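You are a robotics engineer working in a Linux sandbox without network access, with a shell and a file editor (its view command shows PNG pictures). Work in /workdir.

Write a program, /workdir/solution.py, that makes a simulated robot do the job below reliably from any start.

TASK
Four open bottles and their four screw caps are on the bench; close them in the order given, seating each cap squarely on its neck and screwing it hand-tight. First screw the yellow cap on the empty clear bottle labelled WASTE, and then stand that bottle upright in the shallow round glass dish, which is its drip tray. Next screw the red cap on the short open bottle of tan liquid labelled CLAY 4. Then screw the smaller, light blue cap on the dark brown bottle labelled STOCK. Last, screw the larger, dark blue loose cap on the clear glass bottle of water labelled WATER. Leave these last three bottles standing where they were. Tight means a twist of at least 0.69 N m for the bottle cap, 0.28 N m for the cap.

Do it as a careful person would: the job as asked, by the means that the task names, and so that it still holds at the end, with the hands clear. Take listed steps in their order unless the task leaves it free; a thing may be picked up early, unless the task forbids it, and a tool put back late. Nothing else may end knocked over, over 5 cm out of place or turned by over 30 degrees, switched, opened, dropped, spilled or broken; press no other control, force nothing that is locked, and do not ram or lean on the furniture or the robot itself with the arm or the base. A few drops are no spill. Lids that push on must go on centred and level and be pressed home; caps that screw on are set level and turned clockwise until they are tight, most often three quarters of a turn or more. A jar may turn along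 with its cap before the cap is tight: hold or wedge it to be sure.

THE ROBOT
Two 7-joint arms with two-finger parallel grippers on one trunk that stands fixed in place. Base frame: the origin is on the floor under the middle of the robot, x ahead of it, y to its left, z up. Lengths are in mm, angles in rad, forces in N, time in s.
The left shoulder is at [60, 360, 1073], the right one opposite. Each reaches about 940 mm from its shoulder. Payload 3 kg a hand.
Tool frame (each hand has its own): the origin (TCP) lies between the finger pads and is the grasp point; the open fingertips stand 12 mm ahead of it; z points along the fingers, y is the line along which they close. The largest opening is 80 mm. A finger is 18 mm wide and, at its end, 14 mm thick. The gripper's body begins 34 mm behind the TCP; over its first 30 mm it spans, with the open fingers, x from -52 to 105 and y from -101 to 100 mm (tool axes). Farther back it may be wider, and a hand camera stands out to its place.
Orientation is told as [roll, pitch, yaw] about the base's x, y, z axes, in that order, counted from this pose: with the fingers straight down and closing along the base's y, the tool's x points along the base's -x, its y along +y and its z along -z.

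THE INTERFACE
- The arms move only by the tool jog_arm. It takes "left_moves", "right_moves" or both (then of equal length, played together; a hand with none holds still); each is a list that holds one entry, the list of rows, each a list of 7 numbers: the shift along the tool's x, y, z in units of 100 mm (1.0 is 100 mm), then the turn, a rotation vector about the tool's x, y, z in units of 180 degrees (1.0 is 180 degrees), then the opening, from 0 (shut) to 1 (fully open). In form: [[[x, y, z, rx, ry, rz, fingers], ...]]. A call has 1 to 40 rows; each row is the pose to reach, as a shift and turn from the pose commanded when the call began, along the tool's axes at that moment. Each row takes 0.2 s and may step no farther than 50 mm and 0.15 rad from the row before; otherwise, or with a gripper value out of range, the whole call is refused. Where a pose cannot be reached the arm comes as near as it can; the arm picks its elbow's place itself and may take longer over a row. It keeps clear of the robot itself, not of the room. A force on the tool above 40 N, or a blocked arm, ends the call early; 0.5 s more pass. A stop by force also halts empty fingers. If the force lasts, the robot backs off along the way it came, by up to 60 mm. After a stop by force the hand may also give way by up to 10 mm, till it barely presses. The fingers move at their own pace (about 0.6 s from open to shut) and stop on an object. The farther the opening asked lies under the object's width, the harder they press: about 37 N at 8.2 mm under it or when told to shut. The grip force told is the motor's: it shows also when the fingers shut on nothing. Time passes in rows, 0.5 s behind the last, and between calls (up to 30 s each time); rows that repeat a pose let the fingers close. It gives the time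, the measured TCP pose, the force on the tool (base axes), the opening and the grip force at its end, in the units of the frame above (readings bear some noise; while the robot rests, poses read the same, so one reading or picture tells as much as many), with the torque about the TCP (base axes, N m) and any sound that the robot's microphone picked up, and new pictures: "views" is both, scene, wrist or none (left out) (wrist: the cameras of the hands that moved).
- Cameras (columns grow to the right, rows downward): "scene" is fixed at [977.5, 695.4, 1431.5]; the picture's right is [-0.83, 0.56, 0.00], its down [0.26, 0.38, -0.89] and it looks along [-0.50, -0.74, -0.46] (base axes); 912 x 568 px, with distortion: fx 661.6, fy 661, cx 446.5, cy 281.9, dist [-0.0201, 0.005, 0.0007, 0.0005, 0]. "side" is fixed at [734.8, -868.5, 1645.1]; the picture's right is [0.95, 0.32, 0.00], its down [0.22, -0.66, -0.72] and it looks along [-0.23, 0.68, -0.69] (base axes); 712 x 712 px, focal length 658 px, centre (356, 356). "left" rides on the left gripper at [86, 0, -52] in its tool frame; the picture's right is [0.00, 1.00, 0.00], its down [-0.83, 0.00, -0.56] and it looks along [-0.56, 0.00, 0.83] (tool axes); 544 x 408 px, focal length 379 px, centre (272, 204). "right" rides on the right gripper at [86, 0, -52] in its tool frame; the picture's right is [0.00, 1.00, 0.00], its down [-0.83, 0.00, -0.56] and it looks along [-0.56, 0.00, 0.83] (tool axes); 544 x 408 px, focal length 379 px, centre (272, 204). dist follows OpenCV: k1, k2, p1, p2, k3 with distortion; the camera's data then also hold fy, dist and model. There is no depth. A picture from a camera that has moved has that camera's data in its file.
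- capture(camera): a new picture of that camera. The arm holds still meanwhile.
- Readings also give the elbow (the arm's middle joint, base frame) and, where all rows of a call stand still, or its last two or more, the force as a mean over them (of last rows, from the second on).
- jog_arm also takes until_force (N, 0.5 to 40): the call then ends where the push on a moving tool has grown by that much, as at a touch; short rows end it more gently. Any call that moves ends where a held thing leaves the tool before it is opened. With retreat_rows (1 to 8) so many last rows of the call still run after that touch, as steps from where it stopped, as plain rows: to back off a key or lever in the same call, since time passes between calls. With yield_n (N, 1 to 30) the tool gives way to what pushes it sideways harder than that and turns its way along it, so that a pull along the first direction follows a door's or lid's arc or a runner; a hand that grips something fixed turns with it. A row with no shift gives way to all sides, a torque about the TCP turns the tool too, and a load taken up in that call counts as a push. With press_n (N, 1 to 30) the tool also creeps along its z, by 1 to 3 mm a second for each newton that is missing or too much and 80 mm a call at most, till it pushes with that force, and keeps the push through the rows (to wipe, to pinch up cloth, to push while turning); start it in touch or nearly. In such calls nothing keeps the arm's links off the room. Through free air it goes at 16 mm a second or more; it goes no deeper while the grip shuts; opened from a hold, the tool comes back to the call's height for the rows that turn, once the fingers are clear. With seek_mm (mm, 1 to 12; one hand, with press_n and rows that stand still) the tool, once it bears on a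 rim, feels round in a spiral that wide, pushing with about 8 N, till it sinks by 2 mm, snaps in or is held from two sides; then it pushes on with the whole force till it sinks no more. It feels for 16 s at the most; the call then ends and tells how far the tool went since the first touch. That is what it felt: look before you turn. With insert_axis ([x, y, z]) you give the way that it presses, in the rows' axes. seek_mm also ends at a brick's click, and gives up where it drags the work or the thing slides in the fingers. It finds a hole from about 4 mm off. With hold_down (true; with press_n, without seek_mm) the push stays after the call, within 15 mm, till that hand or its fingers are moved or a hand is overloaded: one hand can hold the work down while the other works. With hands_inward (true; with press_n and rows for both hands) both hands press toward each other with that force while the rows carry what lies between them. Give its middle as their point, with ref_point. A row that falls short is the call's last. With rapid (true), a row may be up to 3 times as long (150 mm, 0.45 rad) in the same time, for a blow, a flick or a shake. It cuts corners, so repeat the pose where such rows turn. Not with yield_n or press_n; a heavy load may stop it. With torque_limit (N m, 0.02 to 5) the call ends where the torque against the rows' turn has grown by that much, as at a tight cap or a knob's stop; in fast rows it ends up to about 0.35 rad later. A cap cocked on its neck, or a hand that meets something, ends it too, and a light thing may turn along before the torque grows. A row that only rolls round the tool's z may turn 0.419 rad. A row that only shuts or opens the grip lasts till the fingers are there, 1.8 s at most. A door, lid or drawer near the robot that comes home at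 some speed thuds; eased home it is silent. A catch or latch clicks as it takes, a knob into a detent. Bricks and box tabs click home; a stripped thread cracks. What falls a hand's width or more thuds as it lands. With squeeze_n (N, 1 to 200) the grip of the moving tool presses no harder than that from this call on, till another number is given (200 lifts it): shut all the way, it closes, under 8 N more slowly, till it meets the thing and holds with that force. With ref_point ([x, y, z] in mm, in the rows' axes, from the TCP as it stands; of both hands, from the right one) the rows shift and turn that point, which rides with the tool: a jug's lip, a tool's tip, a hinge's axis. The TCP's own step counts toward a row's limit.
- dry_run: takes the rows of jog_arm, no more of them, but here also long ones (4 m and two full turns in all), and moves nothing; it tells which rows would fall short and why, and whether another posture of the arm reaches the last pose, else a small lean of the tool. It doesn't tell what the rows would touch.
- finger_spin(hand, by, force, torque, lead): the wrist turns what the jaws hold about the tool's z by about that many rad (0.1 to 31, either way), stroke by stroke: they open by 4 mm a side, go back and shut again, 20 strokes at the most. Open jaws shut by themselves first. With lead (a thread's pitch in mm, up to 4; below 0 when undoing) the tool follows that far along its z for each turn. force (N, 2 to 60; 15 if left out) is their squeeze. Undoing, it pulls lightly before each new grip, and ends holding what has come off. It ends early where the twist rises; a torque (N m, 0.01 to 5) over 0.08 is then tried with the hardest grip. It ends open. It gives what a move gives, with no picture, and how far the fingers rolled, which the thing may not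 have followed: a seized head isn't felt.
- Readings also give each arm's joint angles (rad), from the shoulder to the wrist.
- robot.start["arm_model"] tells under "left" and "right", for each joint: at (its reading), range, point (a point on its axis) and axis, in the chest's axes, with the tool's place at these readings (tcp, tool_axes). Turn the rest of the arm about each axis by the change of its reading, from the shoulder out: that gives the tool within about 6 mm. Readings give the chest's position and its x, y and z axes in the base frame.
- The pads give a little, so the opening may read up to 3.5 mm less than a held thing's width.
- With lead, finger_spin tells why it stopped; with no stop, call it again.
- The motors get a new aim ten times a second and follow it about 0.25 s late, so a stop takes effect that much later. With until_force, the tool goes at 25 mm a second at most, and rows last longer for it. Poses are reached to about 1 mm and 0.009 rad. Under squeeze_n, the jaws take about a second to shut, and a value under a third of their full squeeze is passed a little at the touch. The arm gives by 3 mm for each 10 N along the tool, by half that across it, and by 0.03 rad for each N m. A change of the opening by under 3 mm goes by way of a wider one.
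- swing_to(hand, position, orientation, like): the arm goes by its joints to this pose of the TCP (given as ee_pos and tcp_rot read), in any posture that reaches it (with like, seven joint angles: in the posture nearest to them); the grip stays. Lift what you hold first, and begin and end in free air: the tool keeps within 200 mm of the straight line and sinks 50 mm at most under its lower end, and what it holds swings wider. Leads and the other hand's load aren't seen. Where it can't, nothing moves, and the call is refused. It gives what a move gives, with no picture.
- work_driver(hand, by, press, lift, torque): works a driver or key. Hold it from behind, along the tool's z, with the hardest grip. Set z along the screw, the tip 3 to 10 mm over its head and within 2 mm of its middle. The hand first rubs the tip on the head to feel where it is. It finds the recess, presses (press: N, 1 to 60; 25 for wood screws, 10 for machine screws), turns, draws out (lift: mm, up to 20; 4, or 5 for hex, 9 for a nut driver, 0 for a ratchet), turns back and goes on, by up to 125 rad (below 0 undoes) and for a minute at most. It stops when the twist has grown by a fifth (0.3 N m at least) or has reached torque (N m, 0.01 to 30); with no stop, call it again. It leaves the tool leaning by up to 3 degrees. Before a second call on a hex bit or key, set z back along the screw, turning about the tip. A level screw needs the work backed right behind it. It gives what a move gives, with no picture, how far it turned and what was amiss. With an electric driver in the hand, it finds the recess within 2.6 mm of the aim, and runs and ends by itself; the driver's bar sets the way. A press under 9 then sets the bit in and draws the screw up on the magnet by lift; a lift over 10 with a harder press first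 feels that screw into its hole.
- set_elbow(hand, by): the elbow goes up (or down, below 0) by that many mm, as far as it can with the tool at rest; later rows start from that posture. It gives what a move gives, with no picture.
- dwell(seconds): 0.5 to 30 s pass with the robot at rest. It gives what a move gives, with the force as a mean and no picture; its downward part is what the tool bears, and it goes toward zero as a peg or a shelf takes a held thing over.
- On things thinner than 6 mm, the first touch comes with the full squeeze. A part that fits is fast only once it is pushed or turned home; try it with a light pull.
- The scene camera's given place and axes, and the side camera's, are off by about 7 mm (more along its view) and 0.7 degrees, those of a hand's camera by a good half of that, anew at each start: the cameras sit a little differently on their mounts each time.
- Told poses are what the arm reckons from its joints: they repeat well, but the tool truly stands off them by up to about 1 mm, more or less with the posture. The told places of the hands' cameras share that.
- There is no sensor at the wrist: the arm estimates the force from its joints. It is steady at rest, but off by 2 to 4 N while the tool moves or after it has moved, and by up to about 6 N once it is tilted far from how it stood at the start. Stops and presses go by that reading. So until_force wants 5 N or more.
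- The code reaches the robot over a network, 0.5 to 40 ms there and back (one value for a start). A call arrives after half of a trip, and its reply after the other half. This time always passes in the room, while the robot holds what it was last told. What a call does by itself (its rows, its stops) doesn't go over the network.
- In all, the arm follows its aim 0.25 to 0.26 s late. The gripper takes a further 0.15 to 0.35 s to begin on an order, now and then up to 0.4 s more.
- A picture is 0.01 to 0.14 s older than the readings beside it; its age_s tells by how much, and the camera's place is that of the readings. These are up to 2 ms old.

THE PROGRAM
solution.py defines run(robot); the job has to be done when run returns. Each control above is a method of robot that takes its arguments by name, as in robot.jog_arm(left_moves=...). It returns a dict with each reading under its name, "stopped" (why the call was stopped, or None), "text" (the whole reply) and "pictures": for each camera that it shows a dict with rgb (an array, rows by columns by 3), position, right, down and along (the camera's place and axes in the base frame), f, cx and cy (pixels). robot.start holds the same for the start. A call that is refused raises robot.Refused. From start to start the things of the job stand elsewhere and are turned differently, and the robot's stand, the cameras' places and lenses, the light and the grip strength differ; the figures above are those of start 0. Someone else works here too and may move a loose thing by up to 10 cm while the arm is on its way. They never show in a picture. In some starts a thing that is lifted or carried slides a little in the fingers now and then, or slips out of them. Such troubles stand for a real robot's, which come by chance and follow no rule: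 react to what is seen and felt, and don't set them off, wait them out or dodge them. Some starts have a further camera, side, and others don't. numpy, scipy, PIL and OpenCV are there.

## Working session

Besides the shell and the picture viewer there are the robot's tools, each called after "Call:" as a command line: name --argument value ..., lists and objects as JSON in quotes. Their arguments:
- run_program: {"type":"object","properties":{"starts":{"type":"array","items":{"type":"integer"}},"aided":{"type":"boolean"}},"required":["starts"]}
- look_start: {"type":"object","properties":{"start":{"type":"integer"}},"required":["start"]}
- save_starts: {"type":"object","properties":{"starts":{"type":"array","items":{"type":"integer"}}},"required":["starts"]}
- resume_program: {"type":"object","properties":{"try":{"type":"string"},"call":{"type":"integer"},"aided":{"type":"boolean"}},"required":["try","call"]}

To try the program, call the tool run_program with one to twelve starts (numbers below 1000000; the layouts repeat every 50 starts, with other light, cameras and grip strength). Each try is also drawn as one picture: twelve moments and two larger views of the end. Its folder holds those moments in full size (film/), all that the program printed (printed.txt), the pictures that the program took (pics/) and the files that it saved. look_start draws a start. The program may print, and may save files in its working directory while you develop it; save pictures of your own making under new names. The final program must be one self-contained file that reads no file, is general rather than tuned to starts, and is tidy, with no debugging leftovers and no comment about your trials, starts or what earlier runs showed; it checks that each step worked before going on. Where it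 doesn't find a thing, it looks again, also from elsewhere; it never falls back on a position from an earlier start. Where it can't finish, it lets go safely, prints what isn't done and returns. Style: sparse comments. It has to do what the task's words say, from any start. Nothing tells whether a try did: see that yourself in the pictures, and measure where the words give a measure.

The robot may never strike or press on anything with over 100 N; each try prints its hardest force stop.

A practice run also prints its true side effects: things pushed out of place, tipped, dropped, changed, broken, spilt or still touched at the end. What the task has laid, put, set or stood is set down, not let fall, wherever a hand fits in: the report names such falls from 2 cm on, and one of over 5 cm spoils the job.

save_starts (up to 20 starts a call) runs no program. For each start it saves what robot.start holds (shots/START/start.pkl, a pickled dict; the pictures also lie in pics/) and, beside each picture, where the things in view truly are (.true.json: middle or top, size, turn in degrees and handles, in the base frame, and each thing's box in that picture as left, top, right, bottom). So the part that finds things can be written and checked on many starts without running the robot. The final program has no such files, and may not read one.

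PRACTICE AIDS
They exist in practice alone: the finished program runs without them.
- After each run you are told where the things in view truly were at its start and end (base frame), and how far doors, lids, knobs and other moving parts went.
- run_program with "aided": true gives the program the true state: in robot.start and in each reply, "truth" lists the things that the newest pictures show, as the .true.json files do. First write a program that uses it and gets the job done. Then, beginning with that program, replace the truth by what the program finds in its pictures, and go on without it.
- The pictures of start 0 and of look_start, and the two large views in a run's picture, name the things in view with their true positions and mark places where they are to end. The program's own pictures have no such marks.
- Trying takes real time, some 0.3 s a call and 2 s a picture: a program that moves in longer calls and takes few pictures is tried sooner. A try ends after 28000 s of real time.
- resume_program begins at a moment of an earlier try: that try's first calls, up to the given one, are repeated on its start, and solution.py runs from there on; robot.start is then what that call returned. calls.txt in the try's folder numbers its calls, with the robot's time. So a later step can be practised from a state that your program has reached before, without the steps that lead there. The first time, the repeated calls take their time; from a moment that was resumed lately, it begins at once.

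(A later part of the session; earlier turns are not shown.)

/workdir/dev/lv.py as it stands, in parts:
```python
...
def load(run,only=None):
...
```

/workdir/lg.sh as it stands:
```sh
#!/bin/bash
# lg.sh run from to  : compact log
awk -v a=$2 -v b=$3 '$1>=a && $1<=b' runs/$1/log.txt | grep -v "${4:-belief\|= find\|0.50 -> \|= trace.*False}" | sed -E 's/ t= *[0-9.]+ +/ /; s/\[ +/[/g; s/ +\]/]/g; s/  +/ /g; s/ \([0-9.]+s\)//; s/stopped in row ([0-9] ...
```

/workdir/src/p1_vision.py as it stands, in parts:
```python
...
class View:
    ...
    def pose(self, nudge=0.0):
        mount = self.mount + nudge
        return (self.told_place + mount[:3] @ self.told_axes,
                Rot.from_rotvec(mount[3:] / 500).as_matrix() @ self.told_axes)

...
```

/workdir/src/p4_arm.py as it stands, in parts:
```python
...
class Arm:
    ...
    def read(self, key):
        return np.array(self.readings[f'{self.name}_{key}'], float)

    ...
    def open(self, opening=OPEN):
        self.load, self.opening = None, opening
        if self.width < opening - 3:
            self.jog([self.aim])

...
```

Call:
run_program --starts '[114,127,106,76,110,113,116,118,119,123,128,65]' --aided true

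```text
start 114: the program ran to its end; ended at 946 s after 486 calls; force stops 0; side effects: none; picture: runs/019_start114/film.png
truly, at the start (base frame, mm): waste bottle middle [755.0, -9.0, 970.0], turned -65.0 degrees; petri dish middle [694.0, -577.0, 907.0], turned -59.0 degrees; sample bottle middle [755.0, 105.0, 957.0], turned -126.0 degrees; lab bottle middle [599.0, -71.0, 968.0], turned -76.0 degrees; water bottle middle [747.0, -361.0, 970.0], turned 131.0 degrees; bottle cap middle [620.0, -280.0, 913.0], turned -90.0 degrees; cap middle [620.0, -160.0, 913.0], turned -90.0 degrees; bottle cap middle [630.0, 180.0, 915.0], turned -90.0 degrees; long capillary tube middle [873.0, -446.0, 1072.0]; medium capillary tube middle [900.0, -329.0, 1072.0]; bottle cap middle [700.0, 260.0, 913.0], turned -90.0 degrees; green capillary tube middle [884.0, -393.0, 1037.0]; gas manifold middle [872.0, -315.0, 994.0], turned -90.0 degrees
truly, at the end (base frame, mm): waste bottle middle [693.0, -577.0, 974.0], turned -137.0 degrees; petri dish middle [694.0, -577.0, 907.0], turned -59.0 degrees; sample bottle middle [754.0, 103.0, 957.0], turned -146.0 degrees; lab bottle middle [595.0, -71.0, 968.0], turned -83.0 degrees; water bottle middle [746.0, -360.0, 970.0], turned 118.0 degrees
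truly, parts that move: centrifuge mains switch turns from -12 (shut) to 12 (open) degrees: -12 at the start, -12 to -12 on the way, -12 at the end; centrifuge stop button slides from 0 (shut) to 3 (open) mm: -0 at the start, -0 to -0 on the way, -0 at the end; centrifuge lid turns from 0 (shut) to 100 (open) degrees: -0 at the start, -0 to -0 on the way, -0 at the end; top drawer slides from 0 (shut) to 475 (open) mm: 0 at the start, 0 to 0 on the way, 0 at the end
All four bottles are closed.
real 1044 s, cpu 23 s, calls 486, views 78

start 127: the program ran to its end; ended at 837 s after 426 calls; force stops 0; side effects: none; picture: runs/019_start127/film.png
truly, at the start (base frame, mm): waste bottle middle [732.0, 9.0, 970.0], turned -102.0 degrees; petri dish middle [625.0, -536.0, 907.0], turned 47.0 degrees; sample bottle middle [702.0, 119.0, 957.0], turned -50.0 degrees; lab bottle middle [564.0, -23.0, 968.0], turned 73.0 degrees; water bottle middle [737.0, -98.0, 970.0], turned -7.0 degrees; bottle cap middle [580.0, 230.0, 915.0], turned -90.0 degrees; bottle cap middle [650.0, 310.0, 913.0], turned -90.0 degrees; bottle cap middle [570.0, -230.0, 913.0], turned -90.0 degrees; long capillary tube middle [823.0, -396.0, 1072.0]; medium capillary tube middle [850.0, -279.0, 1072.0]; cap middle [570.0, -110.0, 913.0], turned -90.0 degrees; green capillary tube middle [834.0, -343.0, 1037.0]; gas manifold middle [822.0, -265.0, 994.0], turned -90.0 degrees; vial head middle [861.0, -296.0, 1000.0], turned -90.0 degrees; tube cap middle [889.0, 270.0, 966.0], turned -90.0 degrees; vial head middle [847.0, -357.0, 995.0], turned -90.0 degrees
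truly, at the end (base frame, mm): waste bottle middle [625.0, -536.0, 974.0], turned 169.0 degrees; petri dish middle [625.0, -536.0, 907.0], turned 47.0 degrees; sample bottle middle [703.0, 118.0, 957.0], turned -61.0 degrees; lab bottle middle [564.0, -23.0, 968.0], turned 71.0 degrees; water bottle middle [737.0, -98.0, 970.0], turned -7.0 degrees; bottle cap middle [625.0, -536.0, 1034.0], turned -142.0 degrees; centrifuge mains switch middle [746.0, 535.0, 941.0], turned to -12.0 degrees (shut -12.0, open 12.0)
truly, parts that move: centrifuge mains switch turns from -12 (shut) to 12 (open) degrees: -12 at the start, -12 to -12 on the way, -12 at the end; centrifuge stop button slides from 0 (shut) to 3 (open) mm: -0 at the start, -0 to -0 on the way, -0 at the end; centrifuge start button slides from 0 (shut) to 3 (open) mm: -0 at the start, -0 to -0 on the way, -0 at the end; centrifuge lid turns from 0 (shut) to 100 (open) degrees: -0 at the start, -0 to -0 on the way, -0 at the end; top drawer slides from 0 (shut) to 475 (open) mm: 0 at the start, 0 to 0 on the way, 0 at the end
All four bottles are closed.
real 970 s, cpu 21 s, calls 426, views 67

start 106: the program ran to its end; ended at 1050 s after 513 calls; force stops 0; side effects: none; picture: runs/019_start106/film.png
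truly, at the start (base frame, mm): waste bottle middle [642.0, 41.0, 970.0], turned 55.0 degrees; petri dish middle [731.0, -481.0, 907.0], turned -114.0 degrees; sample bottle middle [840.0, 135.0, 957.0], turned 77.0 degrees; lab bottle middle [750.0, -23.0, 968.0], turned -22.0 degrees; water bottle middle [816.0, -144.0, 970.0], turned -86.0 degrees; bottle cap middle [680.0, 230.0, 915.0], turned -90.0 degrees; bottle cap middle [750.0, 310.0, 913.0], turned -90.0 degrees; bottle cap middle [670.0, -230.0, 913.0], turned -90.0 degrees; cap middle [670.0, -110.0, 913.0], turned -90.0 degrees
truly, at the end (base frame, mm): waste bottle middle [731.0, -482.0, 974.0], turned -2.0 degrees; petri dish middle [731.0, -481.0, 907.0], turned -114.0 degrees; sample bottle middle [839.0, 136.0, 957.0], turned 36.0 degrees; lab bottle middle [805.0, 39.0, 968.0], turned -58.0 degrees; water bottle middle [812.0, -144.0, 970.0], turned -97.0 degrees
truly, parts that move: centrifuge mains switch turns from -12 (shut) to 12 (open) degrees: -12 at the start, -12 to -12 on the way, -12 at the end; centrifuge stop button slides from 0 (shut) to 3 (open) mm: -0 at the start, -0 to -0 on the way, -0 at the end; top drawer slides from 0 (shut) to 475 (open) mm: 0 at the start, 0 to 0 on the way, 0 at the end
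COCK 51 yellow cap 6.3
!! 142 lay_aside there is no room to lay the red cap down
!! 155 lay_aside there is no room to lay the red cap down
!! 170 lay_aside there is no room to lay the red cap down
COCK 189 red cap 9.3
COCK 332 light blue cap 6.0
All four bottles are closed.
real 1148 s, cpu 35 s, calls 513, views 70

start 76: the program ran to its end; ended at 889 s after 447 calls; force stops 0; side effects: none; picture: runs/019_start76/film.png
truly, at the start (base frame, mm): waste bottle middle [610.0, 23.0, 970.0], turned 69.0 degrees; petri dish middle [734.0, -612.0, 907.0], turned -119.0 degrees; sample bottle middle [777.0, 38.0, 957.0], turned -102.0 degrees; lab bottle middle [728.0, -104.0, 968.0], turned -54.0 degrees; water bottle middle [750.0, -261.0, 970.0], turned -67.0 degrees; bottle cap middle [630.0, 180.0, 915.0], turned -90.0 degrees; bottle cap middle [700.0, 260.0, 913.0], turned -90.0 degrees; bottle cap middle [620.0, -280.0, 913.0], turned -90.0 degrees; cap middle [620.0, -160.0, 913.0], turned -90.0 degrees; tube cap middle [939.0, 220.0, 966.0], turned -90.0 degrees; tube cap middle [939.0, 260.0, 966.0], turned -90.0 degrees; tube cap middle [939.0, 300.0, 966.0], turned -90.0 degrees; sample tube middle [939.0, 220.0, 936.0], turned -90.0 degrees; tube cap middle [939.0, 340.0, 966.0], turned -90.0 degrees; sample tube middle [939.0, 260.0, 936.0], turned -90.0 degrees; tube stand middle [920.0, 280.0, 915.0], turned -90.0 degrees
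truly, at the end (base frame, mm): waste bottle middle [733.0, -612.0, 974.0], turned 2.0 degrees; petri dish middle [734.0, -612.0, 907.0], turned -119.0 degrees; sample bottle middle [777.0, 39.0, 957.0], turned -134.0 degrees; lab bottle middle [726.0, -105.0, 968.0], turned -58.0 degrees; water bottle middle [750.0, -262.0, 970.0], turned -70.0 degrees
truly, parts that move: centrifuge mains switch turns from -12 (shut) to 12 (open) degrees: -12 at the start, -12 to -12 on the way, -12 at the end; centrifuge stop button slides from 0 (shut) to 3 (open) mm: -0 at the start, -0 to -0 on the way, -0 at the end; centrifuge lid turns from 0 (shut) to 100 (open) degrees: -0 at the start, -0 to -0 on the way, -0 at the end; top drawer slides from 0 (shut) to 475 (open) mm: 0 at the start, 0 to 0 on the way, 0 at the end
All four bottles are closed.
real 1021 s, cpu 29 s, calls 447, views 72

start 110: the program ran to its end; ended at 830 s after 420 calls; force stops 0; side effects: none; picture: runs/019_start110/film.png
truly, at the start (base frame, mm): waste bottle middle [344.0, 461.0, 970.0], turned 87.0 degrees; petri dish middle [673.0, 136.0, 907.0], turned -32.0 degrees; sample bottle middle [393.0, 632.0, 957.0], turned 52.0 degrees; lab bottle middle [522.0, 515.0, 968.0], turned -51.0 degrees; water bottle middle [590.0, 322.0, 970.0], turned -135.0 degrees; cap middle [445.0, 361.0, 913.0], turned -45.0 degrees; bottle cap middle [212.0, 608.0, 915.0], turned -45.0 degrees; bottle cap middle [530.0, 276.0, 913.0], turned -45.0 degrees; bottle cap middle [205.0, 714.0, 913.0], turned -45.0 degrees
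truly, at the end (base frame, mm): waste bottle middle [673.0, 136.0, 974.0], turned 44.0 degrees; petri dish middle [673.0, 136.0, 907.0], turned -32.0 degrees; sample bottle middle [395.0, 632.0, 957.0], turned 51.0 degrees; lab bottle middle [522.0, 515.0, 968.0], turned -60.0 degrees; water bottle middle [589.0, 323.0, 970.0], turned -147.0 degrees; bottle cap middle [395.0, 632.0, 1001.0], turned 95.0 degrees; tube cap middle [374.0, 883.0, 966.0], turned -45.0 degrees; tube cap middle [402.0, 855.0, 966.0], turned -45.0 degrees; tube cap middle [346.0, 911.0, 966.0], turned -45.0 degrees; tube cap middle [317.0, 940.0, 966.0], turned -45.0 degrees; sample tube middle [402.0, 855.0, 936.0], turned -45.0 degrees; tube stand middle [346.0, 884.0, 915.0], turned -45.0 degrees; centrifuge mains switch middle [114.0, 941.0, 941.0], turned to -12.0 degrees (shut -12.0, open 12.0); cap middle [522.0, 515.0, 1029.0], turned -47.0 degrees; centrifuge lid middle [142.0, 1104.0, 1063.0], turned to -0.0 degrees (shut 0.0, open 100.0)
truly, parts that move: centrifuge mains switch turns from -12 (shut) to 12 (open) degrees: -12 at the start, -12 to -12 on the way, -12 at the end; centrifuge lid turns from 0 (shut) to 100 (open) degrees: -0 at the start, -0 to -0 on the way, -0 at the end; centrifuge stop button slides from 0 (shut) to 3 (open) mm: -0 at the start, -0 to -0 on the way, -0 at the end; centrifuge start button slides from 0 (shut) to 3 (open) mm: -0 at the start, -0 to -0 on the way, -0 at the end
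COCK 154 red cap 6.6
All four bottles are closed.
real 909 s, cpu 27 s, calls 420, views 77

start 113: the program ran to its end; ended at 886 s after 455 calls; force stops 0; side effects: none; picture: runs/019_start113/film.png
truly, at the start (base frame, mm): waste bottle middle [654.0, 85.0, 970.0], turned 113.0 degrees; petri dish middle [677.0, -427.0, 907.0], turned -97.0 degrees; sample bottle middle [770.0, 100.0, 957.0], turned -90.0 degrees; lab bottle middle [784.0, -8.0, 968.0], turned 98.0 degrees; water bottle middle [739.0, -242.0, 970.0], turned -8.0 degrees; bottle cap middle [620.0, -280.0, 913.0], turned -90.0 degrees; cap middle [620.0, -160.0, 913.0], turned -90.0 degrees; bottle cap middle [630.0, 180.0, 915.0], turned -90.0 degrees; bottle cap middle [700.0, 260.0, 913.0], turned -90.0 degrees; medium capillary tube middle [900.0, -330.0, 1072.0]; long capillary tube middle [873.0, -446.0, 1072.0]; green capillary tube middle [884.0, -393.0, 1037.0]; gas manifold middle [871.0, -315.0, 994.0], turned -90.0 degrees; vial head middle [910.0, -347.0, 1000.0], turned -90.0 degrees; vial head middle [897.0, -407.0, 995.0], turned -90.0 degrees; vial head middle [919.0, -283.0, 998.0], turned -90.0 degrees
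truly, at the end (base frame, mm): waste bottle middle [677.0, -428.0, 974.0], turned 60.0 degrees; petri dish middle [677.0, -427.0, 907.0], turned -97.0 degrees; sample bottle middle [770.0, 98.0, 957.0], turned -105.0 degrees; lab bottle middle [783.0, -9.0, 968.0], turned 77.0 degrees; water bottle middle [739.0, -242.0, 970.0], turned -19.0 degrees
truly, parts that move: centrifuge mains switch turns from -12 (shut) to 12 (open) degrees: -12 at the start, -12 to -12 on the way, -12 at the end; centrifuge stop button slides from 0 (shut) to 3 (open) mm: -0 at the start, -0 to -0 on the way, -0 at the end; top drawer slides from 0 (shut) to 475 (open) mm: 0 at the start, 0 to 0 on the way, 0 at the end
COCK 346 dark blue cap 5.1
All four bottles are closed.
real 972 s, cpu 22 s, calls 455, views 74

start 116: the program ran to its end; ended at 983 s after 533 calls; force stops 0; side effects: none; picture: runs/019_start116/film.png
truly, at the start (base frame, mm): waste bottle middle [664.0, 92.0, 970.0], turned -114.0 degrees; petri dish middle [765.0, -480.0, 907.0], turned 78.0 degrees; sample bottle middle [820.0, 150.0, 957.0], turned -90.0 degrees; lab bottle middle [803.0, 61.0, 968.0], turned -20.0 degrees; water bottle middle [661.0, -28.0, 970.0], turned -11.0 degrees; bottle cap middle [670.0, -230.0, 913.0], turned -90.0 degrees; long capillary tube middle [923.0, -396.0, 1072.0]; bottle cap middle [680.0, 230.0, 915.0], turned -90.0 degrees; medium capillary tube middle [950.0, -279.0, 1072.0]; cap middle [670.0, -110.0, 913.0], turned -90.0 degrees; green capillary tube middle [934.0, -343.0, 1037.0]; bottle cap middle [750.0, 310.0, 913.0], turned -90.0 degrees; gas manifold middle [922.0, -265.0, 994.0], turned -90.0 degrees; vial head middle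 [961.0, -296.0, 1000.0], turned -90.0 degrees; vial head middle [947.0, -357.0, 995.0], turned -90.0 degrees; vial head middle [969.0, -233.0, 998.0], turned -90.0 degrees
truly, at the end (base frame, mm): waste bottle middle [765.0, -479.0, 974.0], turned -169.0 degrees; petri dish middle [765.0, -480.0, 907.0], turned 78.0 degrees; sample bottle middle [819.0, 151.0, 957.0], turned -108.0 degrees; lab bottle middle [801.0, 59.0, 968.0], turned -44.0 degrees; water bottle middle [659.0, -26.0, 970.0], turned -21.0 degrees
truly, parts that move: centrifuge mains switch turns from -12 (shut) to 12 (open) degrees: -12 at the start, -12 to -12 on the way, -12 at the end; centrifuge stop button slides from 0 (shut) to 3 (open) mm: -0 at the start, -0 to -0 on the way, -0 at the end; top drawer slides from 0 (shut) to 475 (open) mm: 0 at the start, 0 to 0 on the way, 0 at the end
COCK 49 yellow cap 5.1
All four bottles are closed.
real 1058 s, cpu 21 s, calls 533, views 74

start 118: the program ran to its end; ended at 875 s after 456 calls; force stops 0; side effects: none; picture: runs/019_start118/film.png
truly, at the start (base frame, mm): waste bottle middle [678.0, 174.0, 970.0], turned -145.0 degrees; petri dish middle [761.0, -115.0, 907.0], turned -2.0 degrees; sample bottle middle [777.0, 171.0, 957.0], turned 11.0 degrees; lab bottle middle [791.0, 37.0, 968.0], turned 162.0 degrees; water bottle middle [643.0, 24.0, 970.0], turned -5.0 degrees; bottle cap middle [630.0, 280.0, 915.0], turned -90.0 degrees; bottle cap middle [620.0, -180.0, 913.0], turned -90.0 degrees; cap middle [620.0, -60.0, 913.0], turned -90.0 degrees; bottle cap middle [700.0, 360.0, 913.0], turned -90.0 degrees; medium capillary tube middle [900.0, -230.0, 1072.0]
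truly, at the end (base frame, mm): waste bottle middle [760.0, -115.0, 974.0], turned 166.0 degrees; petri dish middle [761.0, -115.0, 907.0], turned -2.0 degrees; sample bottle middle [778.0, 170.0, 957.0], turned 1.0 degrees; lab bottle middle [792.0, 34.0, 968.0], turned 137.0 degrees; water bottle middle [642.0, 22.0, 970.0], turned -16.0 degrees
truly, parts that move: centrifuge mains switch turns from -12 (shut) to 12 (open) degrees: -12 at the start, -12 to -12 on the way, -12 at the end; top drawer slides from 0 (shut) to 475 (open) mm: 0 at the start, 0 to 0 on the way, 0 at the end
COCK 45 yellow cap 4.4
!! 122 lift the WASTE bottle did not come along with the hand
All four bottles are closed.
real 1039 s, cpu 22 s, calls 456, views 74

start 119: the program ran to its end; ended at 841 s after 430 calls; force stops 0; side effects: none; picture: runs/019_start119/film.png
truly, at the start (base frame, mm): waste bottle middle [599.0, 77.0, 970.0], turned 30.0 degrees; petri dish middle [707.0, -427.0, 907.0], turned 74.0 degrees; sample bottle middle [736.0, 47.0, 957.0], turned -170.0 degrees; lab bottle middle [725.0, -84.0, 968.0], turned 113.0 degrees; water bottle middle [747.0, -294.0, 970.0], turned -23.0 degrees; bottle cap middle [630.0, 180.0, 915.0], turned -90.0 degrees; bottle cap middle [700.0, 260.0, 913.0], turned -90.0 degrees; bottle cap middle [620.0, -280.0, 913.0], turned -90.0 degrees; cap middle [620.0, -160.0, 913.0], turned -90.0 degrees; long capillary tube middle [873.0, -446.0, 1072.0]; medium capillary tube middle [900.0, -329.0, 1072.0]; green capillary tube middle [884.0, -393.0, 1037.0]; tube cap middle [939.0, 220.0, 966.0], turned -90.0 degrees; tube cap middle [939.0, 260.0, 966.0], turned -90.0 degrees; gas manifold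 middle [872.0, -315.0, 994.0], turned -90.0 degrees; sample tube middle [939.0, 220.0, 936.0], turned -90.0 degrees
truly, at the end (base frame, mm): waste bottle middle [707.0, -427.0, 974.0], turned -34.0 degrees; petri dish middle [707.0, -427.0, 907.0], turned 74.0 degrees; sample bottle middle [737.0, 50.0, 957.0], turned 166.0 degrees; lab bottle middle [726.0, -86.0, 968.0], turned 100.0 degrees; water bottle middle [748.0, -292.0, 970.0], turned -30.0 degrees
truly, parts that move: centrifuge mains switch turns from -12 (shut) to 12 (open) degrees: -12 at the start, -12 to -12 on the way, -12 at the end; centrifuge stop button slides from 0 (shut) to 3 (open) mm: -0 at the start, -0 to -0 on the way, -0 at the end; top drawer slides from 0 (shut) to 475 (open) mm: 0 at the start, 0 to 0 on the way, 0 at the end
All four bottles are closed.
real 902 s, cpu 21 s, calls 430, views 71

start 123: the program ran to its end; ended at 332 s after 172 calls; force stops 0; side effects: none; picture: runs/019_start123/film.png
truly, at the start (base frame, mm): waste bottle middle [578.0, 77.0, 970.0], turned -92.0 degrees; petri dish middle [745.0, -558.0, 907.0], turned 4.0 degrees; sample bottle middle [751.0, 85.0, 957.0], turned -170.0 degrees; lab bottle middle [725.0, -76.0, 968.0], turned -159.0 degrees; water bottle middle [749.0, -218.0, 970.0], turned 66.0 degrees; bottle cap middle [620.0, -230.0, 913.0], turned -90.0 degrees; cap middle [620.0, -110.0, 913.0], turned -90.0 degrees; bottle cap middle [630.0, 230.0, 915.0], turned -90.0 degrees; long capillary tube middle [873.0, -396.0, 1072.0]; medium capillary tube middle [900.0, -279.0, 1072.0]; green capillary tube middle [884.0, -343.0, 1037.0]; gas manifold middle [872.0, -265.0, 994.0], turned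 -90.0 degrees; bottle cap middle [700.0, 310.0, 913.0], turned -90.0 degrees; vial head middle [897.0, -357.0, 995.0], turned -90.0 degrees; vial head middle [911.0, -296.0, 1000.0], turned -90.0 degrees; vial head middle [887.0, -418.0, 995.0], turned -90.0 degrees
truly, at the end (base frame, mm): waste bottle middle [574.0, 73.0, 970.0], turned -104.0 degrees; petri dish middle [745.0, -558.0, 907.0], turned 4.0 degrees; sample bottle middle [751.0, 85.0, 957.0], turned -170.0 degrees; lab bottle middle [725.0, -76.0, 968.0], turned -159.0 degrees; water bottle middle [749.0, -218.0, 970.0], turned 66.0 degrees
truly, parts that move: centrifuge mains switch turns from -12 (shut) to 12 (open) degrees: -12 at the start, -12 to -12 on the way, -12 at the end
COCK 47 yellow cap 4.2
!! 115 stand_in_dish no arm can carry the WASTE bottle to the dish
!! 128 stand_in_dish no arm can carry the WASTE bottle to the dish
!! 140 stand_in_dish no arm can carry the WASTE bottle to the dish
!! 150 stand_in_dish no arm can carry the WASTE bottle to the dish
!! 160 stand_in_dish no arm can carry the WASTE bottle to the dish
!! 171 stand_in_dish no arm can carry the WASTE bottle to the dish
Stopped: no arm can carry the WASTE bottle to the dish.
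Not done: stand the WASTE bottle in the dish; put the red cap on the CLAY 4 bottle; tighten the red cap; leave the CLAY 4 bottle where it was; put the light blue cap on the STOCK bottle; tighten the light blue cap; leave the STOCK bottle where it was; put the dark blue cap on the WATER bottle; tighten the dark blue cap; leave the WATER bottle where it was; check the place of the WASTE bottle; check the place of the CLAY 4 bottle; check the place of the STOCK bottle
real 361 s, cpu 17 s, calls 172, views 46

start 128: the program ran to its end; ended at 917 s after 493 calls; force stops 0; side effects: none; picture: runs/019_start128/film.png
truly, at the start (base frame, mm): waste bottle middle [717.0, -26.0, 970.0], turned -84.0 degrees; petri dish middle [687.0, -357.0, 907.0], turned 79.0 degrees; sample bottle middle [741.0, 132.0, 957.0], turned 145.0 degrees; lab bottle middle [841.0, 17.0, 968.0], turned 63.0 degrees; water bottle middle [803.0, -199.0, 970.0], turned -68.0 degrees; bottle cap middle [680.0, 230.0, 915.0], turned -90.0 degrees; bottle cap middle [750.0, 310.0, 913.0], turned -90.0 degrees; bottle cap middle [670.0, -230.0, 913.0], turned -90.0 degrees; cap middle [670.0, -110.0, 913.0], turned -90.0 degrees
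truly, at the end (base frame, mm): waste bottle middle [686.0, -357.0, 974.0], turned -137.0 degrees; petri dish middle [687.0, -357.0, 907.0], turned 79.0 degrees; sample bottle middle [742.0, 131.0, 957.0], turned 126.0 degrees; lab bottle middle [837.0, 15.0, 968.0], turned 39.0 degrees; water bottle middle [804.0, -200.0, 970.0], turned -76.0 degrees
truly, parts that move: centrifuge mains switch turns from -12 (shut) to 12 (open) degrees: -12 at the start, -12 to -12 on the way, -12 at the end; centrifuge lid turns from 0 (shut) to 100 (open) degrees: -0 at the start, -0 to -0 on the way, -0 at the end
COCK 154 red cap 6.1
COCK 230 light blue cap 9.4
COCK 381 dark blue cap 5.9
All four bottles are closed.
real 1044 s, cpu 21 s, calls 493, views 71

start 65: the program ran to its end; ended at 930 s after 468 calls; force stops 0; side effects: none; picture: runs/019_start65/film.png
truly, at the start (base frame, mm): waste bottle middle [638.0, -11.0, 970.0], turned 104.0 degrees; petri dish middle [776.0, -589.0, 907.0], turned -19.0 degrees; sample bottle middle [750.0, 97.0, 957.0], turned 174.0 degrees; lab bottle middle [782.0, -128.0, 968.0], turned -11.0 degrees; water bottle middle [647.0, -402.0, 970.0], turned 136.0 degrees; bottle cap middle [680.0, 180.0, 915.0], turned -90.0 degrees; bottle cap middle [750.0, 260.0, 913.0], turned -90.0 degrees; bottle cap middle [670.0, -280.0, 913.0], turned -90.0 degrees; cap middle [670.0, -160.0, 913.0], turned -90.0 degrees; tube cap middle [989.0, 220.0, 966.0], turned -90.0 degrees; tube cap middle [989.0, 260.0, 966.0], turned -90.0 degrees; sample tube middle [989.0, 220.0, 936.0], turned -90.0 degrees
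truly, at the end (base frame, mm): waste bottle middle [775.0, -589.0, 974.0], turned 44.0 degrees; petri dish middle [776.0, -589.0, 907.0], turned -19.0 degrees; sample bottle middle [746.0, 97.0, 957.0], turned 64.0 degrees; lab bottle middle [783.0, -127.0, 968.0], turned -24.0 degrees; water bottle middle [649.0, -402.0, 970.0], turned 128.0 degrees
truly, parts that move: centrifuge mains switch turns from -12 (shut) to 12 (open) degrees: -12 at the start, -12 to -12 on the way, -12 at the end; top drawer slides from 0 (shut) to 475 (open) mm: 0 at the start, 0 to 0 on the way, 0 at the end
COCK 149 red cap 7.1
!! 373 lift the WATER bottle did not come along with the hand
All four bottles are closed.
real 1019 s, cpu 19 s, calls 468, views 70
```

```bash
cd /workdir && W=170 ./lg.sh 019_start118 117 122;  W=170 ./lg.sh 019_start65 368 373; W=170 ./lg.sh 019_start123 100 116 | grep -v "^[0-9]* [lr] "; python3 dev/lv.py 2 019_start123:109,112,115,m
```

```text
117 r 1 {'squeeze_n': 200.0} p=[679. 175.1 1036.1] r=[0.3 -27.9 40.7] F=[-1.3 -0.9 -0.2] M=[0.04 -0.34 -0.07] w=54.9 g=29.1 q3=0.4
118 r 3 p=[678.8 176. 1054.7] r=[0.3 -28. 40.6] F=[-1.8 0.1 -0.8] M=[0.02 -0.5 -0.17] w=53.2 g=24.8 q3=0.4
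119 r 2 view p=[679.3 175.6 1054.4] r=[-0.2 -28.2 40.9] F=[-0.8 -1. 1.5] M=[-0.02 -0.43 -0.1] w=52.8 g=29.7 q3=0.4
119 TRUE waste bottle (679.0, 175.0, 970.0) -173.0 0 [900.0, 1040.0]
119 TRUE bottle cap (679.0, 175.0, 1030.0) -65.0 0 [1017.0, 1043.0]
119 = best_level WASTE bottle@[680.69 175.53]^0.0 [0. 6.1 12.2 18.31] view119 -> (WASTE bottle@[681.77 176.35]^0.0, 0.70) 
119 = left_behind WASTE bottle@[680.69 175.53]^18.3 0.00 view119 -> True 
120 r 13 uf6.0 p=[679.1 175.5 1054.4] r=[-0.2 -28.2 40.9] F=[-1.1 -1.6 1.1] M=[-0.01 -0.39 -0.13] w=52.8 g=29.6 q3=0.4 ['TOUCH 4]
120 >> let_go right
121 r 1 p=[679.2 175.5 1054.4] r=[0.3 -28. 40.7] F=[-0.8 -2.3 -0.1] M=[0.11 -0.37 -0.11] w=72.1 g=0.0 q3=0.4
122 r 2 p=[679.4 175.3 1085.2] r=[0.3 -28. 40.7] F=[0. -0.7 -0.9] M=[0.09 -0.35 -0.16] w=72.1 g=0.0 q3=0.4
122 !! TROUBLE lift Trouble('the WASTE bottle did not come along with the hand')
122 >> recover 
122 >> let_go left
122 >> let_go right
368 r 1 {'squeeze_n': 200.0} p=[647.6 -402.2 1038.] r=[0. 0. -4.3] F=[0.1 -0.1 1.8] M=[-0.16 0.29 -0.02] w=55.9 g=35.3 q3=-0.0
369 r 3 p=[647.8 -401.3 1055.9] r=[-0.1 0. -4.3] F=[0.9 0.7 2.4] M=[-0.42 0.03 0.05] w=52.0 g=36.1 q3=-0.0
370 r 2 view p=[647.7 -401. 1055.8] r=[-0.2 0. -4.3] F=[0.9 1.6 2.9] M=[-0.22 0.13 -0.06] w=52.0 g=35.7 q3=-0.0
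370 TRUE water bottle (648.0, -401.0, 970.0) 136.0 0 [900.0, 1040.0]
370 TRUE bottle cap (648.0, -401.0, 1033.0) 164.0 0 [1019.0, 1046.0]
370 = best_level WATER bottle@[648.03 -401.58]^0.0 [0. 5.93 11.87 17.8] view370 -> (WATER bottle@[648.2 -400.78]^0.0, 0.77) 
370 = left_behind WATER bottle@[648.03 -401.58]^17.8 0.00 view370 -> True 
371 r 13 uf6.0 p=[647.7 -400.9 1055.8] r=[-0.2 -0.1 -4.3] F=[0.7 1.2 1.2] M=[-0.17 -0.23 0.07] w=52.0 g=35.8 q3=-0.0 ['TOUCH 3]
371 >> let_go right
372 r 1 p=[647.7 -401.9 1055.9] r=[-0.2 -0.1 -4.3] F=[-0.6 0.5 0.2] M=[-0.25 -0.11 0.01] w=72.1 g=0.0 q3=-0.0
373 r 2 p=[647.6 -401.7 1085.4] r=[0.2 0.2 -4.3] F=[0.3 -0.3 -0.6] M=[-0.12 -0.03 -0.1] w=72.1 g=0.0 q3=-0.0
373 !! TROUBLE lift Trouble('the WATER bottle did not come along with the hand')
373 >> recover 
373 >> let_go left
373 >> let_go right
102 swi r 0 p=[389.2 -636.1 1290.5] r=[0.1 0.2 -39.9] F=[1.4 0.2 -1.6] M=[-0.08 0.23 0.04] w=80.0 g=0.1 q3=-0.1 | other F=[1.3 -1.3 1.9] M=[0.12 0.16 0.04] q=[-0.62 -0.37
102 >> stand_in_dish WASTE bottle@[579.45 76.37]^0.0 dish@[744.99 -558.92]^0.0
102 >> review [579.45 76.37]
102 >> overlook [579.45 76.37] 0
105 TRUE waste bottle (574.0, 73.0, 970.0) -104.0 0 [900.0, 1040.0]
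105 TRUE bottle cap (574.0, 73.0, 1030.0) -66.0 0 [1017.0, 1043.0]
105 >> review [744.99 -558.92] [574.74 72.5] [659.86 -243.21]
105 >> overlook [662.92 76.89] 0
108 >> overlook [750.55 -220.37] 0
113 >> overlook [744.99 -558.92] 0
115 !! TROUBLE stand_in_dish Trouble('no arm can carry the WASTE bottle to the dish')
115 >> recover 
115 >> let_go left
115 >> let_go right
```

View /workdir/v/m.png

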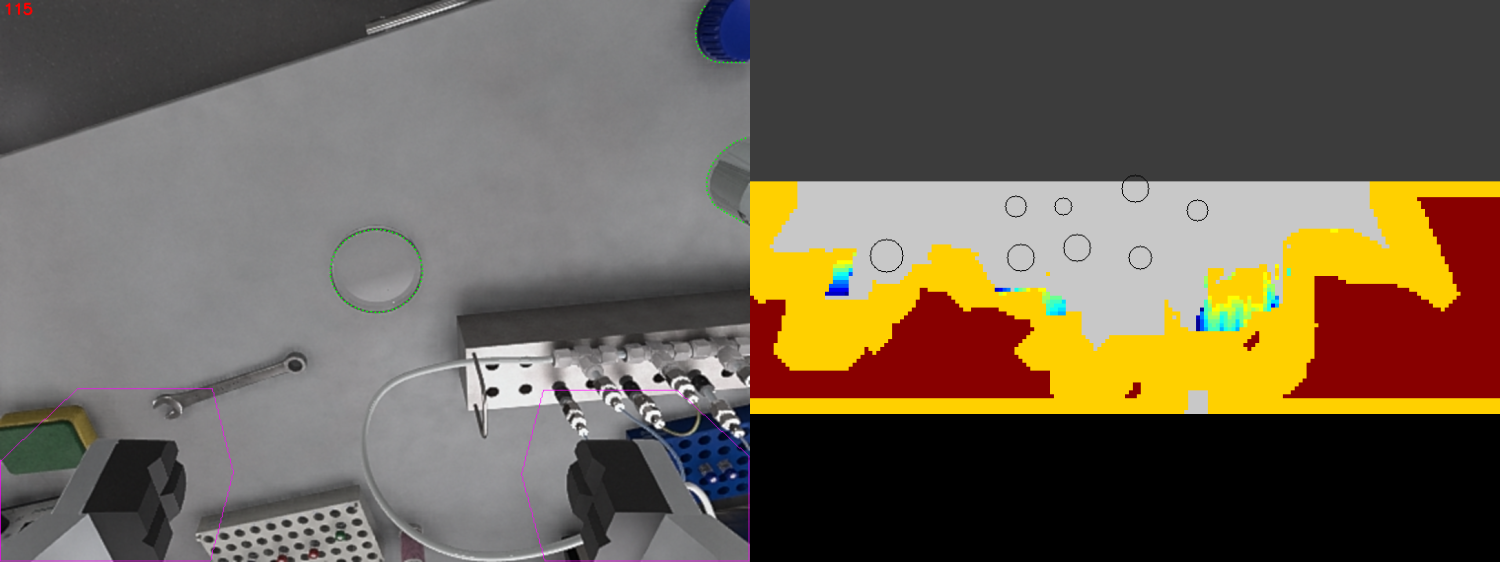

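```bash
cd /workdir && W=170 ./lg.sh 019_start106 126 190 | grep -v "^[0-9]* [lr] .*q3=[-0-9.]*$\|let_go\|overlook"; W=170 ./lg.sh 019_start106 131 134; cat > dev/edge.py <<'E'
exec(open('dev/lv.py').read().split("if __name__")[0])
V,D=load('019_start123',[115]);v=V[115];p,A=v.pose()
for uv in ((0,156),(270,80),(540,2)):
    d=np.r_[(np.array(uv)*544/750-v.centre)/v.f,1]@A;print(p+d*(900-p[2])/d[2])
E
python3 dev/edge.py
```

```text
126 TRUE waste bottle (639.0, 38.0, 986.0) 43.0 0 [916.0, 1056.0]
126 TRUE bottle cap (639.0, 38.0, 1046.0) -66.0 0 [1033.0, 1059.0]
126 = best_level WASTE bottle@[639.18 38.37]^0.0 [0. 5.53 11.07 16.6] view126 -> (WASTE bottle@[638.6 38.74]^16.6, 0.92) 
126 = left_behind WASTE bottle@[639.18 38.37]^16.6 0.00 view126 -> False 
129 TRUE waste bottle (732.0, -482.0, 1007.0) -2.0 0 [937.0, 1078.0]
129 TRUE bottle cap (732.0, -482.0, 1067.0) -111.0 0 [1054.0, 1080.0]
129 = best_level WASTE bottle@[732.75 -482.02]^37.4 [37.4 35.4 33.4 31.4 29.4 27.4 25.4 23.4 21.4 19.4 17.4 15.4] view129 -> (WASTE bottle@[732.6 -481.5]^37.4, 0.82) 
129 = confirm dish@[730.8 -482.17]^0.0 view129 0.15 -> True dish@[730.51 -480.53]^0.0
132 r 14 uf6.0 p=[729.4 -481.2 1040.1] r=[-0.2 -0.1 -10.2] F=[0.8 -1.8 -0.6] M=[0.05 0.16 -0.19] w=55.0 g=39.1 q3=0.2 ['TOUCH 13]
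135 TRUE waste bottle (731.0, -482.0, 974.0) -2.0 0 [904.0, 1044.0]
135 TRUE bottle cap (731.0, -482.0, 1034.0) -111.0 0 [1021.0, 1047.0]
135 = confirm WASTE bottle@[730.8 -481.1]^4.0 view135 -> True WASTE bottle@[730.92 -481.53]^4.0
135 = confirm dish@[730.51 -480.53]^0.0 view135 0.15 -> True dish@[730.46 -480.72]^0.0
135 >> put_on red cap@[680.08 229.44]^0.0 CLAY 4 bottle@[840.17 134.41]^0.0
135 >> review [840.17 134.41] [680.08 229.44]
137 >> empty_hands 
137 >> hand_on red cap@[679.62 228.97]^0.0 CLAY 4 bottle@[839.56 134.09]^0.0
137 >> grasp left red cap@[679.62 228.97]^0.0 -0.21 0.00
137 >> hover left red cap@[679.62 228.97]^0.0 -0.21 0.00
140 = confirm red cap@[679.62 228.97]^0.0 view140 -> True red cap@[680.18 229.54]^0.0
140 >> grip left red cap@[680.18 229.54]^0.0 [680.18 229.54 924.]
142 >> lay_aside left fn [839.56 134.09]
142 !! TROUBLE lay_aside Trouble('there is no room to lay the red cap down')
142 >> recover 
143 >> put_on red cap@[459.12 517.19]^365.2 CLAY 4 bottle@[839.56 134.09]^0.0
143 >> review [839.56 134.09] [459.12 517.19]
145 TRUE bottle cap (460.0, 517.0, 1281.0) -56.0 0 [1266.0, 1297.0]
145 >> empty_hands 
145 >> lay_aside left
148 >> set_down left
150 l 14 uf6.0 p=[681.1 229.4 924.6] r=[0. -0.5 -11.9] F=[1.1 -1.3 0.1] M=[0.07 0.31 0.21] w=54.6 g=39.2 q3=0.1 ['TOUCH 13]
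152 >> hand_on red cap@[679.95 229.59]^0.0 CLAY 4 bottle@[839.72 134.18]^0.0
152 >> grasp left red cap@[679.95 229.59]^0.0 -0.21 0.00
152 >> hover left red cap@[679.95 229.59]^0.0 -0.21 0.00
153 TRUE bottle cap (680.0, 229.0, 915.0) -89.0 0 [900.0, 931.0]
153 = confirm red cap@[679.95 229.59]^0.0 view153 -> True red cap@[680.02 228.75]^0.0
153 >> grip left red cap@[680.02 228.75]^0.0 [680.02 228.75 924.]
155 >> lay_aside left fn [839.72 134.18]
155 !! TROUBLE lay_aside Trouble('there is no room to lay the red cap down')
155 >> recover 
156 >> put_on red cap@[458.71 517.82]^365.9 CLAY 4 bottle@[839.72 134.18]^0.0
156 >> review [839.72 134.18] [458.71 517.82]
159 TRUE bottle cap (460.0, 517.0, 1282.0) -55.0 0 [1266.0, 1297.0]
159 >> empty_hands 
159 >> lay_aside left
163 >> set_down left
165 l 14 uf6.0 p=[680.1 231. 924.4] r=[0. -0.7 -11.9] F=[-1.7 -0.2 1.7] M=[0.02 0.04 0.1] w=54.5 g=38.8 q3=0.1 ['TOUCH 12]
167 >> hand_on red cap@[680.14 230.99]^0.0 CLAY 4 bottle@[839.45 133.85]^0.0
167 >> grasp left red cap@[680.14 230.99]^0.0 -0.21 0.00
167 >> hover left red cap@[680.14 230.99]^0.0 -0.21 0.00
168 TRUE bottle cap (680.0, 231.0, 915.0) -89.0 0 [900.0, 931.0]
168 = confirm red cap@[680.14 230.99]^0.0 view168 -> True red cap@[680.34 230.3]^0.0
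168 >> grip left red cap@[680.34 230.3]^0.0 [680.34 230.3 924.]
170 >> lay_aside left fn [839.45 133.85]
170 !! TROUBLE lay_aside Trouble('there is no room to lay the red cap down')
170 >> recover 
171 >> put_on red cap@[459.69 516.53]^367.1 CLAY 4 bottle@[839.45 133.85]^0.0
171 >> review [839.45 133.85] [459.69 516.53]
174 TRUE bottle cap (460.0, 515.0, 1283.0) -54.0 1 [1267.0, 1298.0]
174 >> empty_hands 
174 >> lay_aside left
179 >> set_down left
181 l 14 uf6.0 p=[680.3 230.2 923.7] r=[0.2 -0.7 -11.9] F=[0. -0.3 0.8] M=[0.03 0.21 0.16] w=54.3 g=38.8 q3=0.1 ['TOUCH 12]
183 = capping red cap@[680.29 230.28]^0.0 -> (-0.21, Stroke(left tilt -20 -16..-76)) 
183 >> grasp left red cap@[680.29 230.28]^0.0 -0.21 -0.35
183 >> hover left red cap@[680.29 230.28]^0.0 -0.21 -0.35
185 TRUE bottle cap (680.0, 230.0, 915.0) -88.0 0 [900.0, 931.0]
185 = confirm red cap@[680.29 230.28]^0.0 view185 -> True red cap@[679.91 229.68]^0.0
185 >> grip left red cap@[679.91 229.68]^0.0 [679.91 229.68 924.]
187 >> seat Stroke(left tilt -20 -16..-76) red cap@[679.91 229.67]^0.0 CLAY 4 bottle@[838.39 133.44]^0.0
187 >> hover left CLAY 4 bottle@[838.39 133.44]^0.0 -0.28 -0.35
189 TRUE bottle cap (839.0, 133.0, 1076.0) -92.0 0 [1061.0, 1092.0]
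189 = confirm CLAY 4 bottle@[838.39 133.44]^0.0 view189 -> True CLAY 4 bottle@[840.59 135.09]^0.0
189 = gauge_cap left view189 -> True 
189 COCK red cap 9.310315272587388
131 r 1 uf8 p=[729.3 -481.2 1058.] r=[-0.2 -0.1 -10.2] F=[-0.2 -0.6 -1.] M=[-0.07 0.01 -0.04] w=55.0 g=38.9 q3=0.2
132 r 14 uf6.0 p=[729.4 -481.2 1040.1] r=[-0.2 -0.1 -10.2] F=[0.8 -1.8 -0.6] M=[0.05 0.16 -0.19] w=55.0 g=39.1 q3=0.2 ['TOUCH 13]
132 >> let_go right
133 r 1 p=[729.5 -481.2 1040.2] r=[-0.2 -0.1 -10.2] F=[0.4 -1.7 1.1] M=[0.06 0.2 -0.21] w=72.0 g=0.2 q3=0.2
134 r 2 p=[728.6 -481. 1084.8] r=[0.2 -0.3 -10.2] F=[1.5 -3.5 -0.9] M=[0.21 0.38 -0.3] w=72.0 g=0.1 q3=0.2
[ 550.2  -844.94  900.  ]
[ 557.98 -594.9   900.  ]
[ 563.48 -374.03  900.  ]
```

```bash
cd /workdir && ls dev; ls shots | tr '\n' ' '; cat > dev/lay.py <<'E'
import pickle,glob,numpy as np,math
np.set_printoptions(precision=0,suppress=True,linewidth=200)
def frames(pattern='runs/01[2-9]_*'):
    out=[]
    for r in sorted(glob.glob(pattern)):
        try: D=pickle.load(open(r+'/views.pkl','rb'))
        except Exception: continue
        d=next((d for d in D['views'] if len(d['things'])==9),None)
        if d is None or D.get('top') is None: continue
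        T={t[0]:np.array(t[1]) for t in d['things']}
        a,b=T['dark blue cap'],T['red cap'];th=math.atan2(*(b-a)[::-1])-math.atan2(460,10)
        R=np.array([[math.cos(th),-math.sin(th)],[math.sin(th),math.cos(th)]]);o=a-R@[620,-230]
        out.append((r,int(r.split('start')[1])%50,R,o,T,D))
    return out
if __name__=='__main__':
    seen={}
    for r,k,R,o,T,D in frames(): seen[k]=(R,o,T)
    for k,(R,o,T) in sorted(seen.items()):
        print(k,round(math.degrees(math.atan2(R[1,0],R[0,0]))),o,*[(T[n]-o)@R for n in ('WASTE bottle','CLAY 4 bottle','STOCK bottle','WATER bottle','dish')])
E
python3 dev/lay.py
```

```text
base0.py
c1.py
c2.py
c3.py
col.py
dbg.py
drift.py
e1.py
e2.py
e3.py
e4.py
e5.py
e6.py
e7.py
e8.py
e9.py
ed.py
edge.py
fc.py
fc2.py
fg.py
gb.py
gb2.py
gb3.py
gb4.py
gb5.py
handview.py
ho.py
hol.py
kin0.py
lv.py
ov.py
pk.py
pk2.py
shapes.pkl
sl.py
sv.py
t1.py
tb.py
tc.py
tf.py
th.py
tp.py
tq.py
tr.py
turn.py
tv.py
tw.py
vis0.py
0 1 10 11 12 13 14 15 16 17 18 19 2 20 21 22 23 24 25 26 27 28 29 3 4 5 6 7 8 9 0 0 [ 1. 51.] [583.  22.] [680.  95.] [681. -23.] [ 767. -146.] [ 638. -554.]
1 0 [ 0. -0.] [613.  89.] [799. 156.] [686. -29.] [ 725. -191.] [ 637. -539.]
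2 0 [ 1. -0.] [587.   4.] [770. 150.] [785.  52.] [ 701. -208.] [ 695. -542.]
3 0 [-1.  0.] [656. 136.] [749. 102.] [707. -15.] [ 727. -188.] [ 613. -544.]
4 0 [-0. 50.] [658. 127.] [787. 145.] [740. -35.] [ 753. -139.] [ 624. -360.]
5 0 [-1.  1.] [645. 110.] [766.  96.] [633. -24.] [ 660. -364.] [ 704. -551.]
6 0 [50. -0.] [592.  41.] [790. 135.] [700. -23.] [ 766. -144.] [ 681. -481.]
7 0 [-50. -50.] [592.  14.] [682. 131.] [778.  44.] [713. -94.] [ 705. -457.]
8 0 [-50.  48.] [640.  70.] [770. 150.] [770.  36.] [769. -72.] [ 666. -566.]
9 0 [-51.  -1.] [705. -19.] [694. 154.] [ 757. -134.] [ 700. -321.] [ 724. -568.]
10 45 [-70.   0.] [619.  33.] [775. 119.] [783. -55.] [ 695. -239.] [ 622. -430.]
11 0 [-1.  2.] [594. 125.] [710. 134.] [ 721. -110.] [ 710. -302.] [ 609. -503.]
12 0 [-51.  50.] [712. -77.] [634. 107.] [776.  29.] [ 749. -240.] [ 690. -536.]
13 0 [ -0. -49.] [654. 135.] [770. 150.] [784.  42.] [ 739. -192.] [ 677. -377.]
14 0 [ -0. -51.] [755.  41.] [755. 155.] [599. -21.] [ 748. -311.] [ 694. -527.]
15 0 [ 49. -50.] [588.  39.] [700. 147.] [732. -78.] [ 597. -352.] [ 726. -538.]
16 0 [50.  0.] [614.  92.] [770. 150.] [753.  61.] [611. -28.] [ 715. -480.]
17 0 [ 1. 51.] [666.   2.] [607. 108.] [771.   1.] [ 737. -133.] [ 698. -359.]
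18 0 [-0. 50.] [678. 123.] [777. 120.] [791. -14.] [643. -26.] [ 761. -165.]
19 0 [  1. -50.] [599. 127.] [736.  97.] [725. -34.] [ 747. -244.] [ 707. -377.]
20 0 [-1.  0.] [585.  84.] [753. 137.] [783. -31.] [ 637. -337.] [ 714. -465.]
21 0 [-1.  0.] [654.  15.] [659. 132.] [ 709. -130.] [ 716. -259.] [ 749. -395.]
22 0 [-51.   0.] [655.  14.] [790. 106.] [632. 114.] [ 746. -245.] [ 641. -412.]
23 0 [ 0. -0.] [578.  77.] [751.  85.] [725. -76.] [ 749. -218.] [ 745. -559.]
24 0 [-1. -1.] [665. 112.] [770. 150.] [702. -40.] [ 745. -197.] [ 657. -455.]
25 0 [-0.  1.] [680. 134.] [789. 119.] [741. -30.] [ 720. -261.] [ 715. -480.]
26 0 [ -1. -50.] [610.  73.] [777.  88.] [728. -54.] [ 750. -211.] [ 734. -561.]
27 0 [-50.   1.] [782.   9.] [752. 118.] [614. -23.] [787. -98.] [ 675. -536.]
28 0 [50. -1.] [667. -26.] [691. 133.] [791.  18.] [ 753. -199.] [ 637. -357.]
29 0 [-50. -50.] [652. 107.] [768. 123.] [721. -38.] [ 738. -313.] [ 617. -375.]
```

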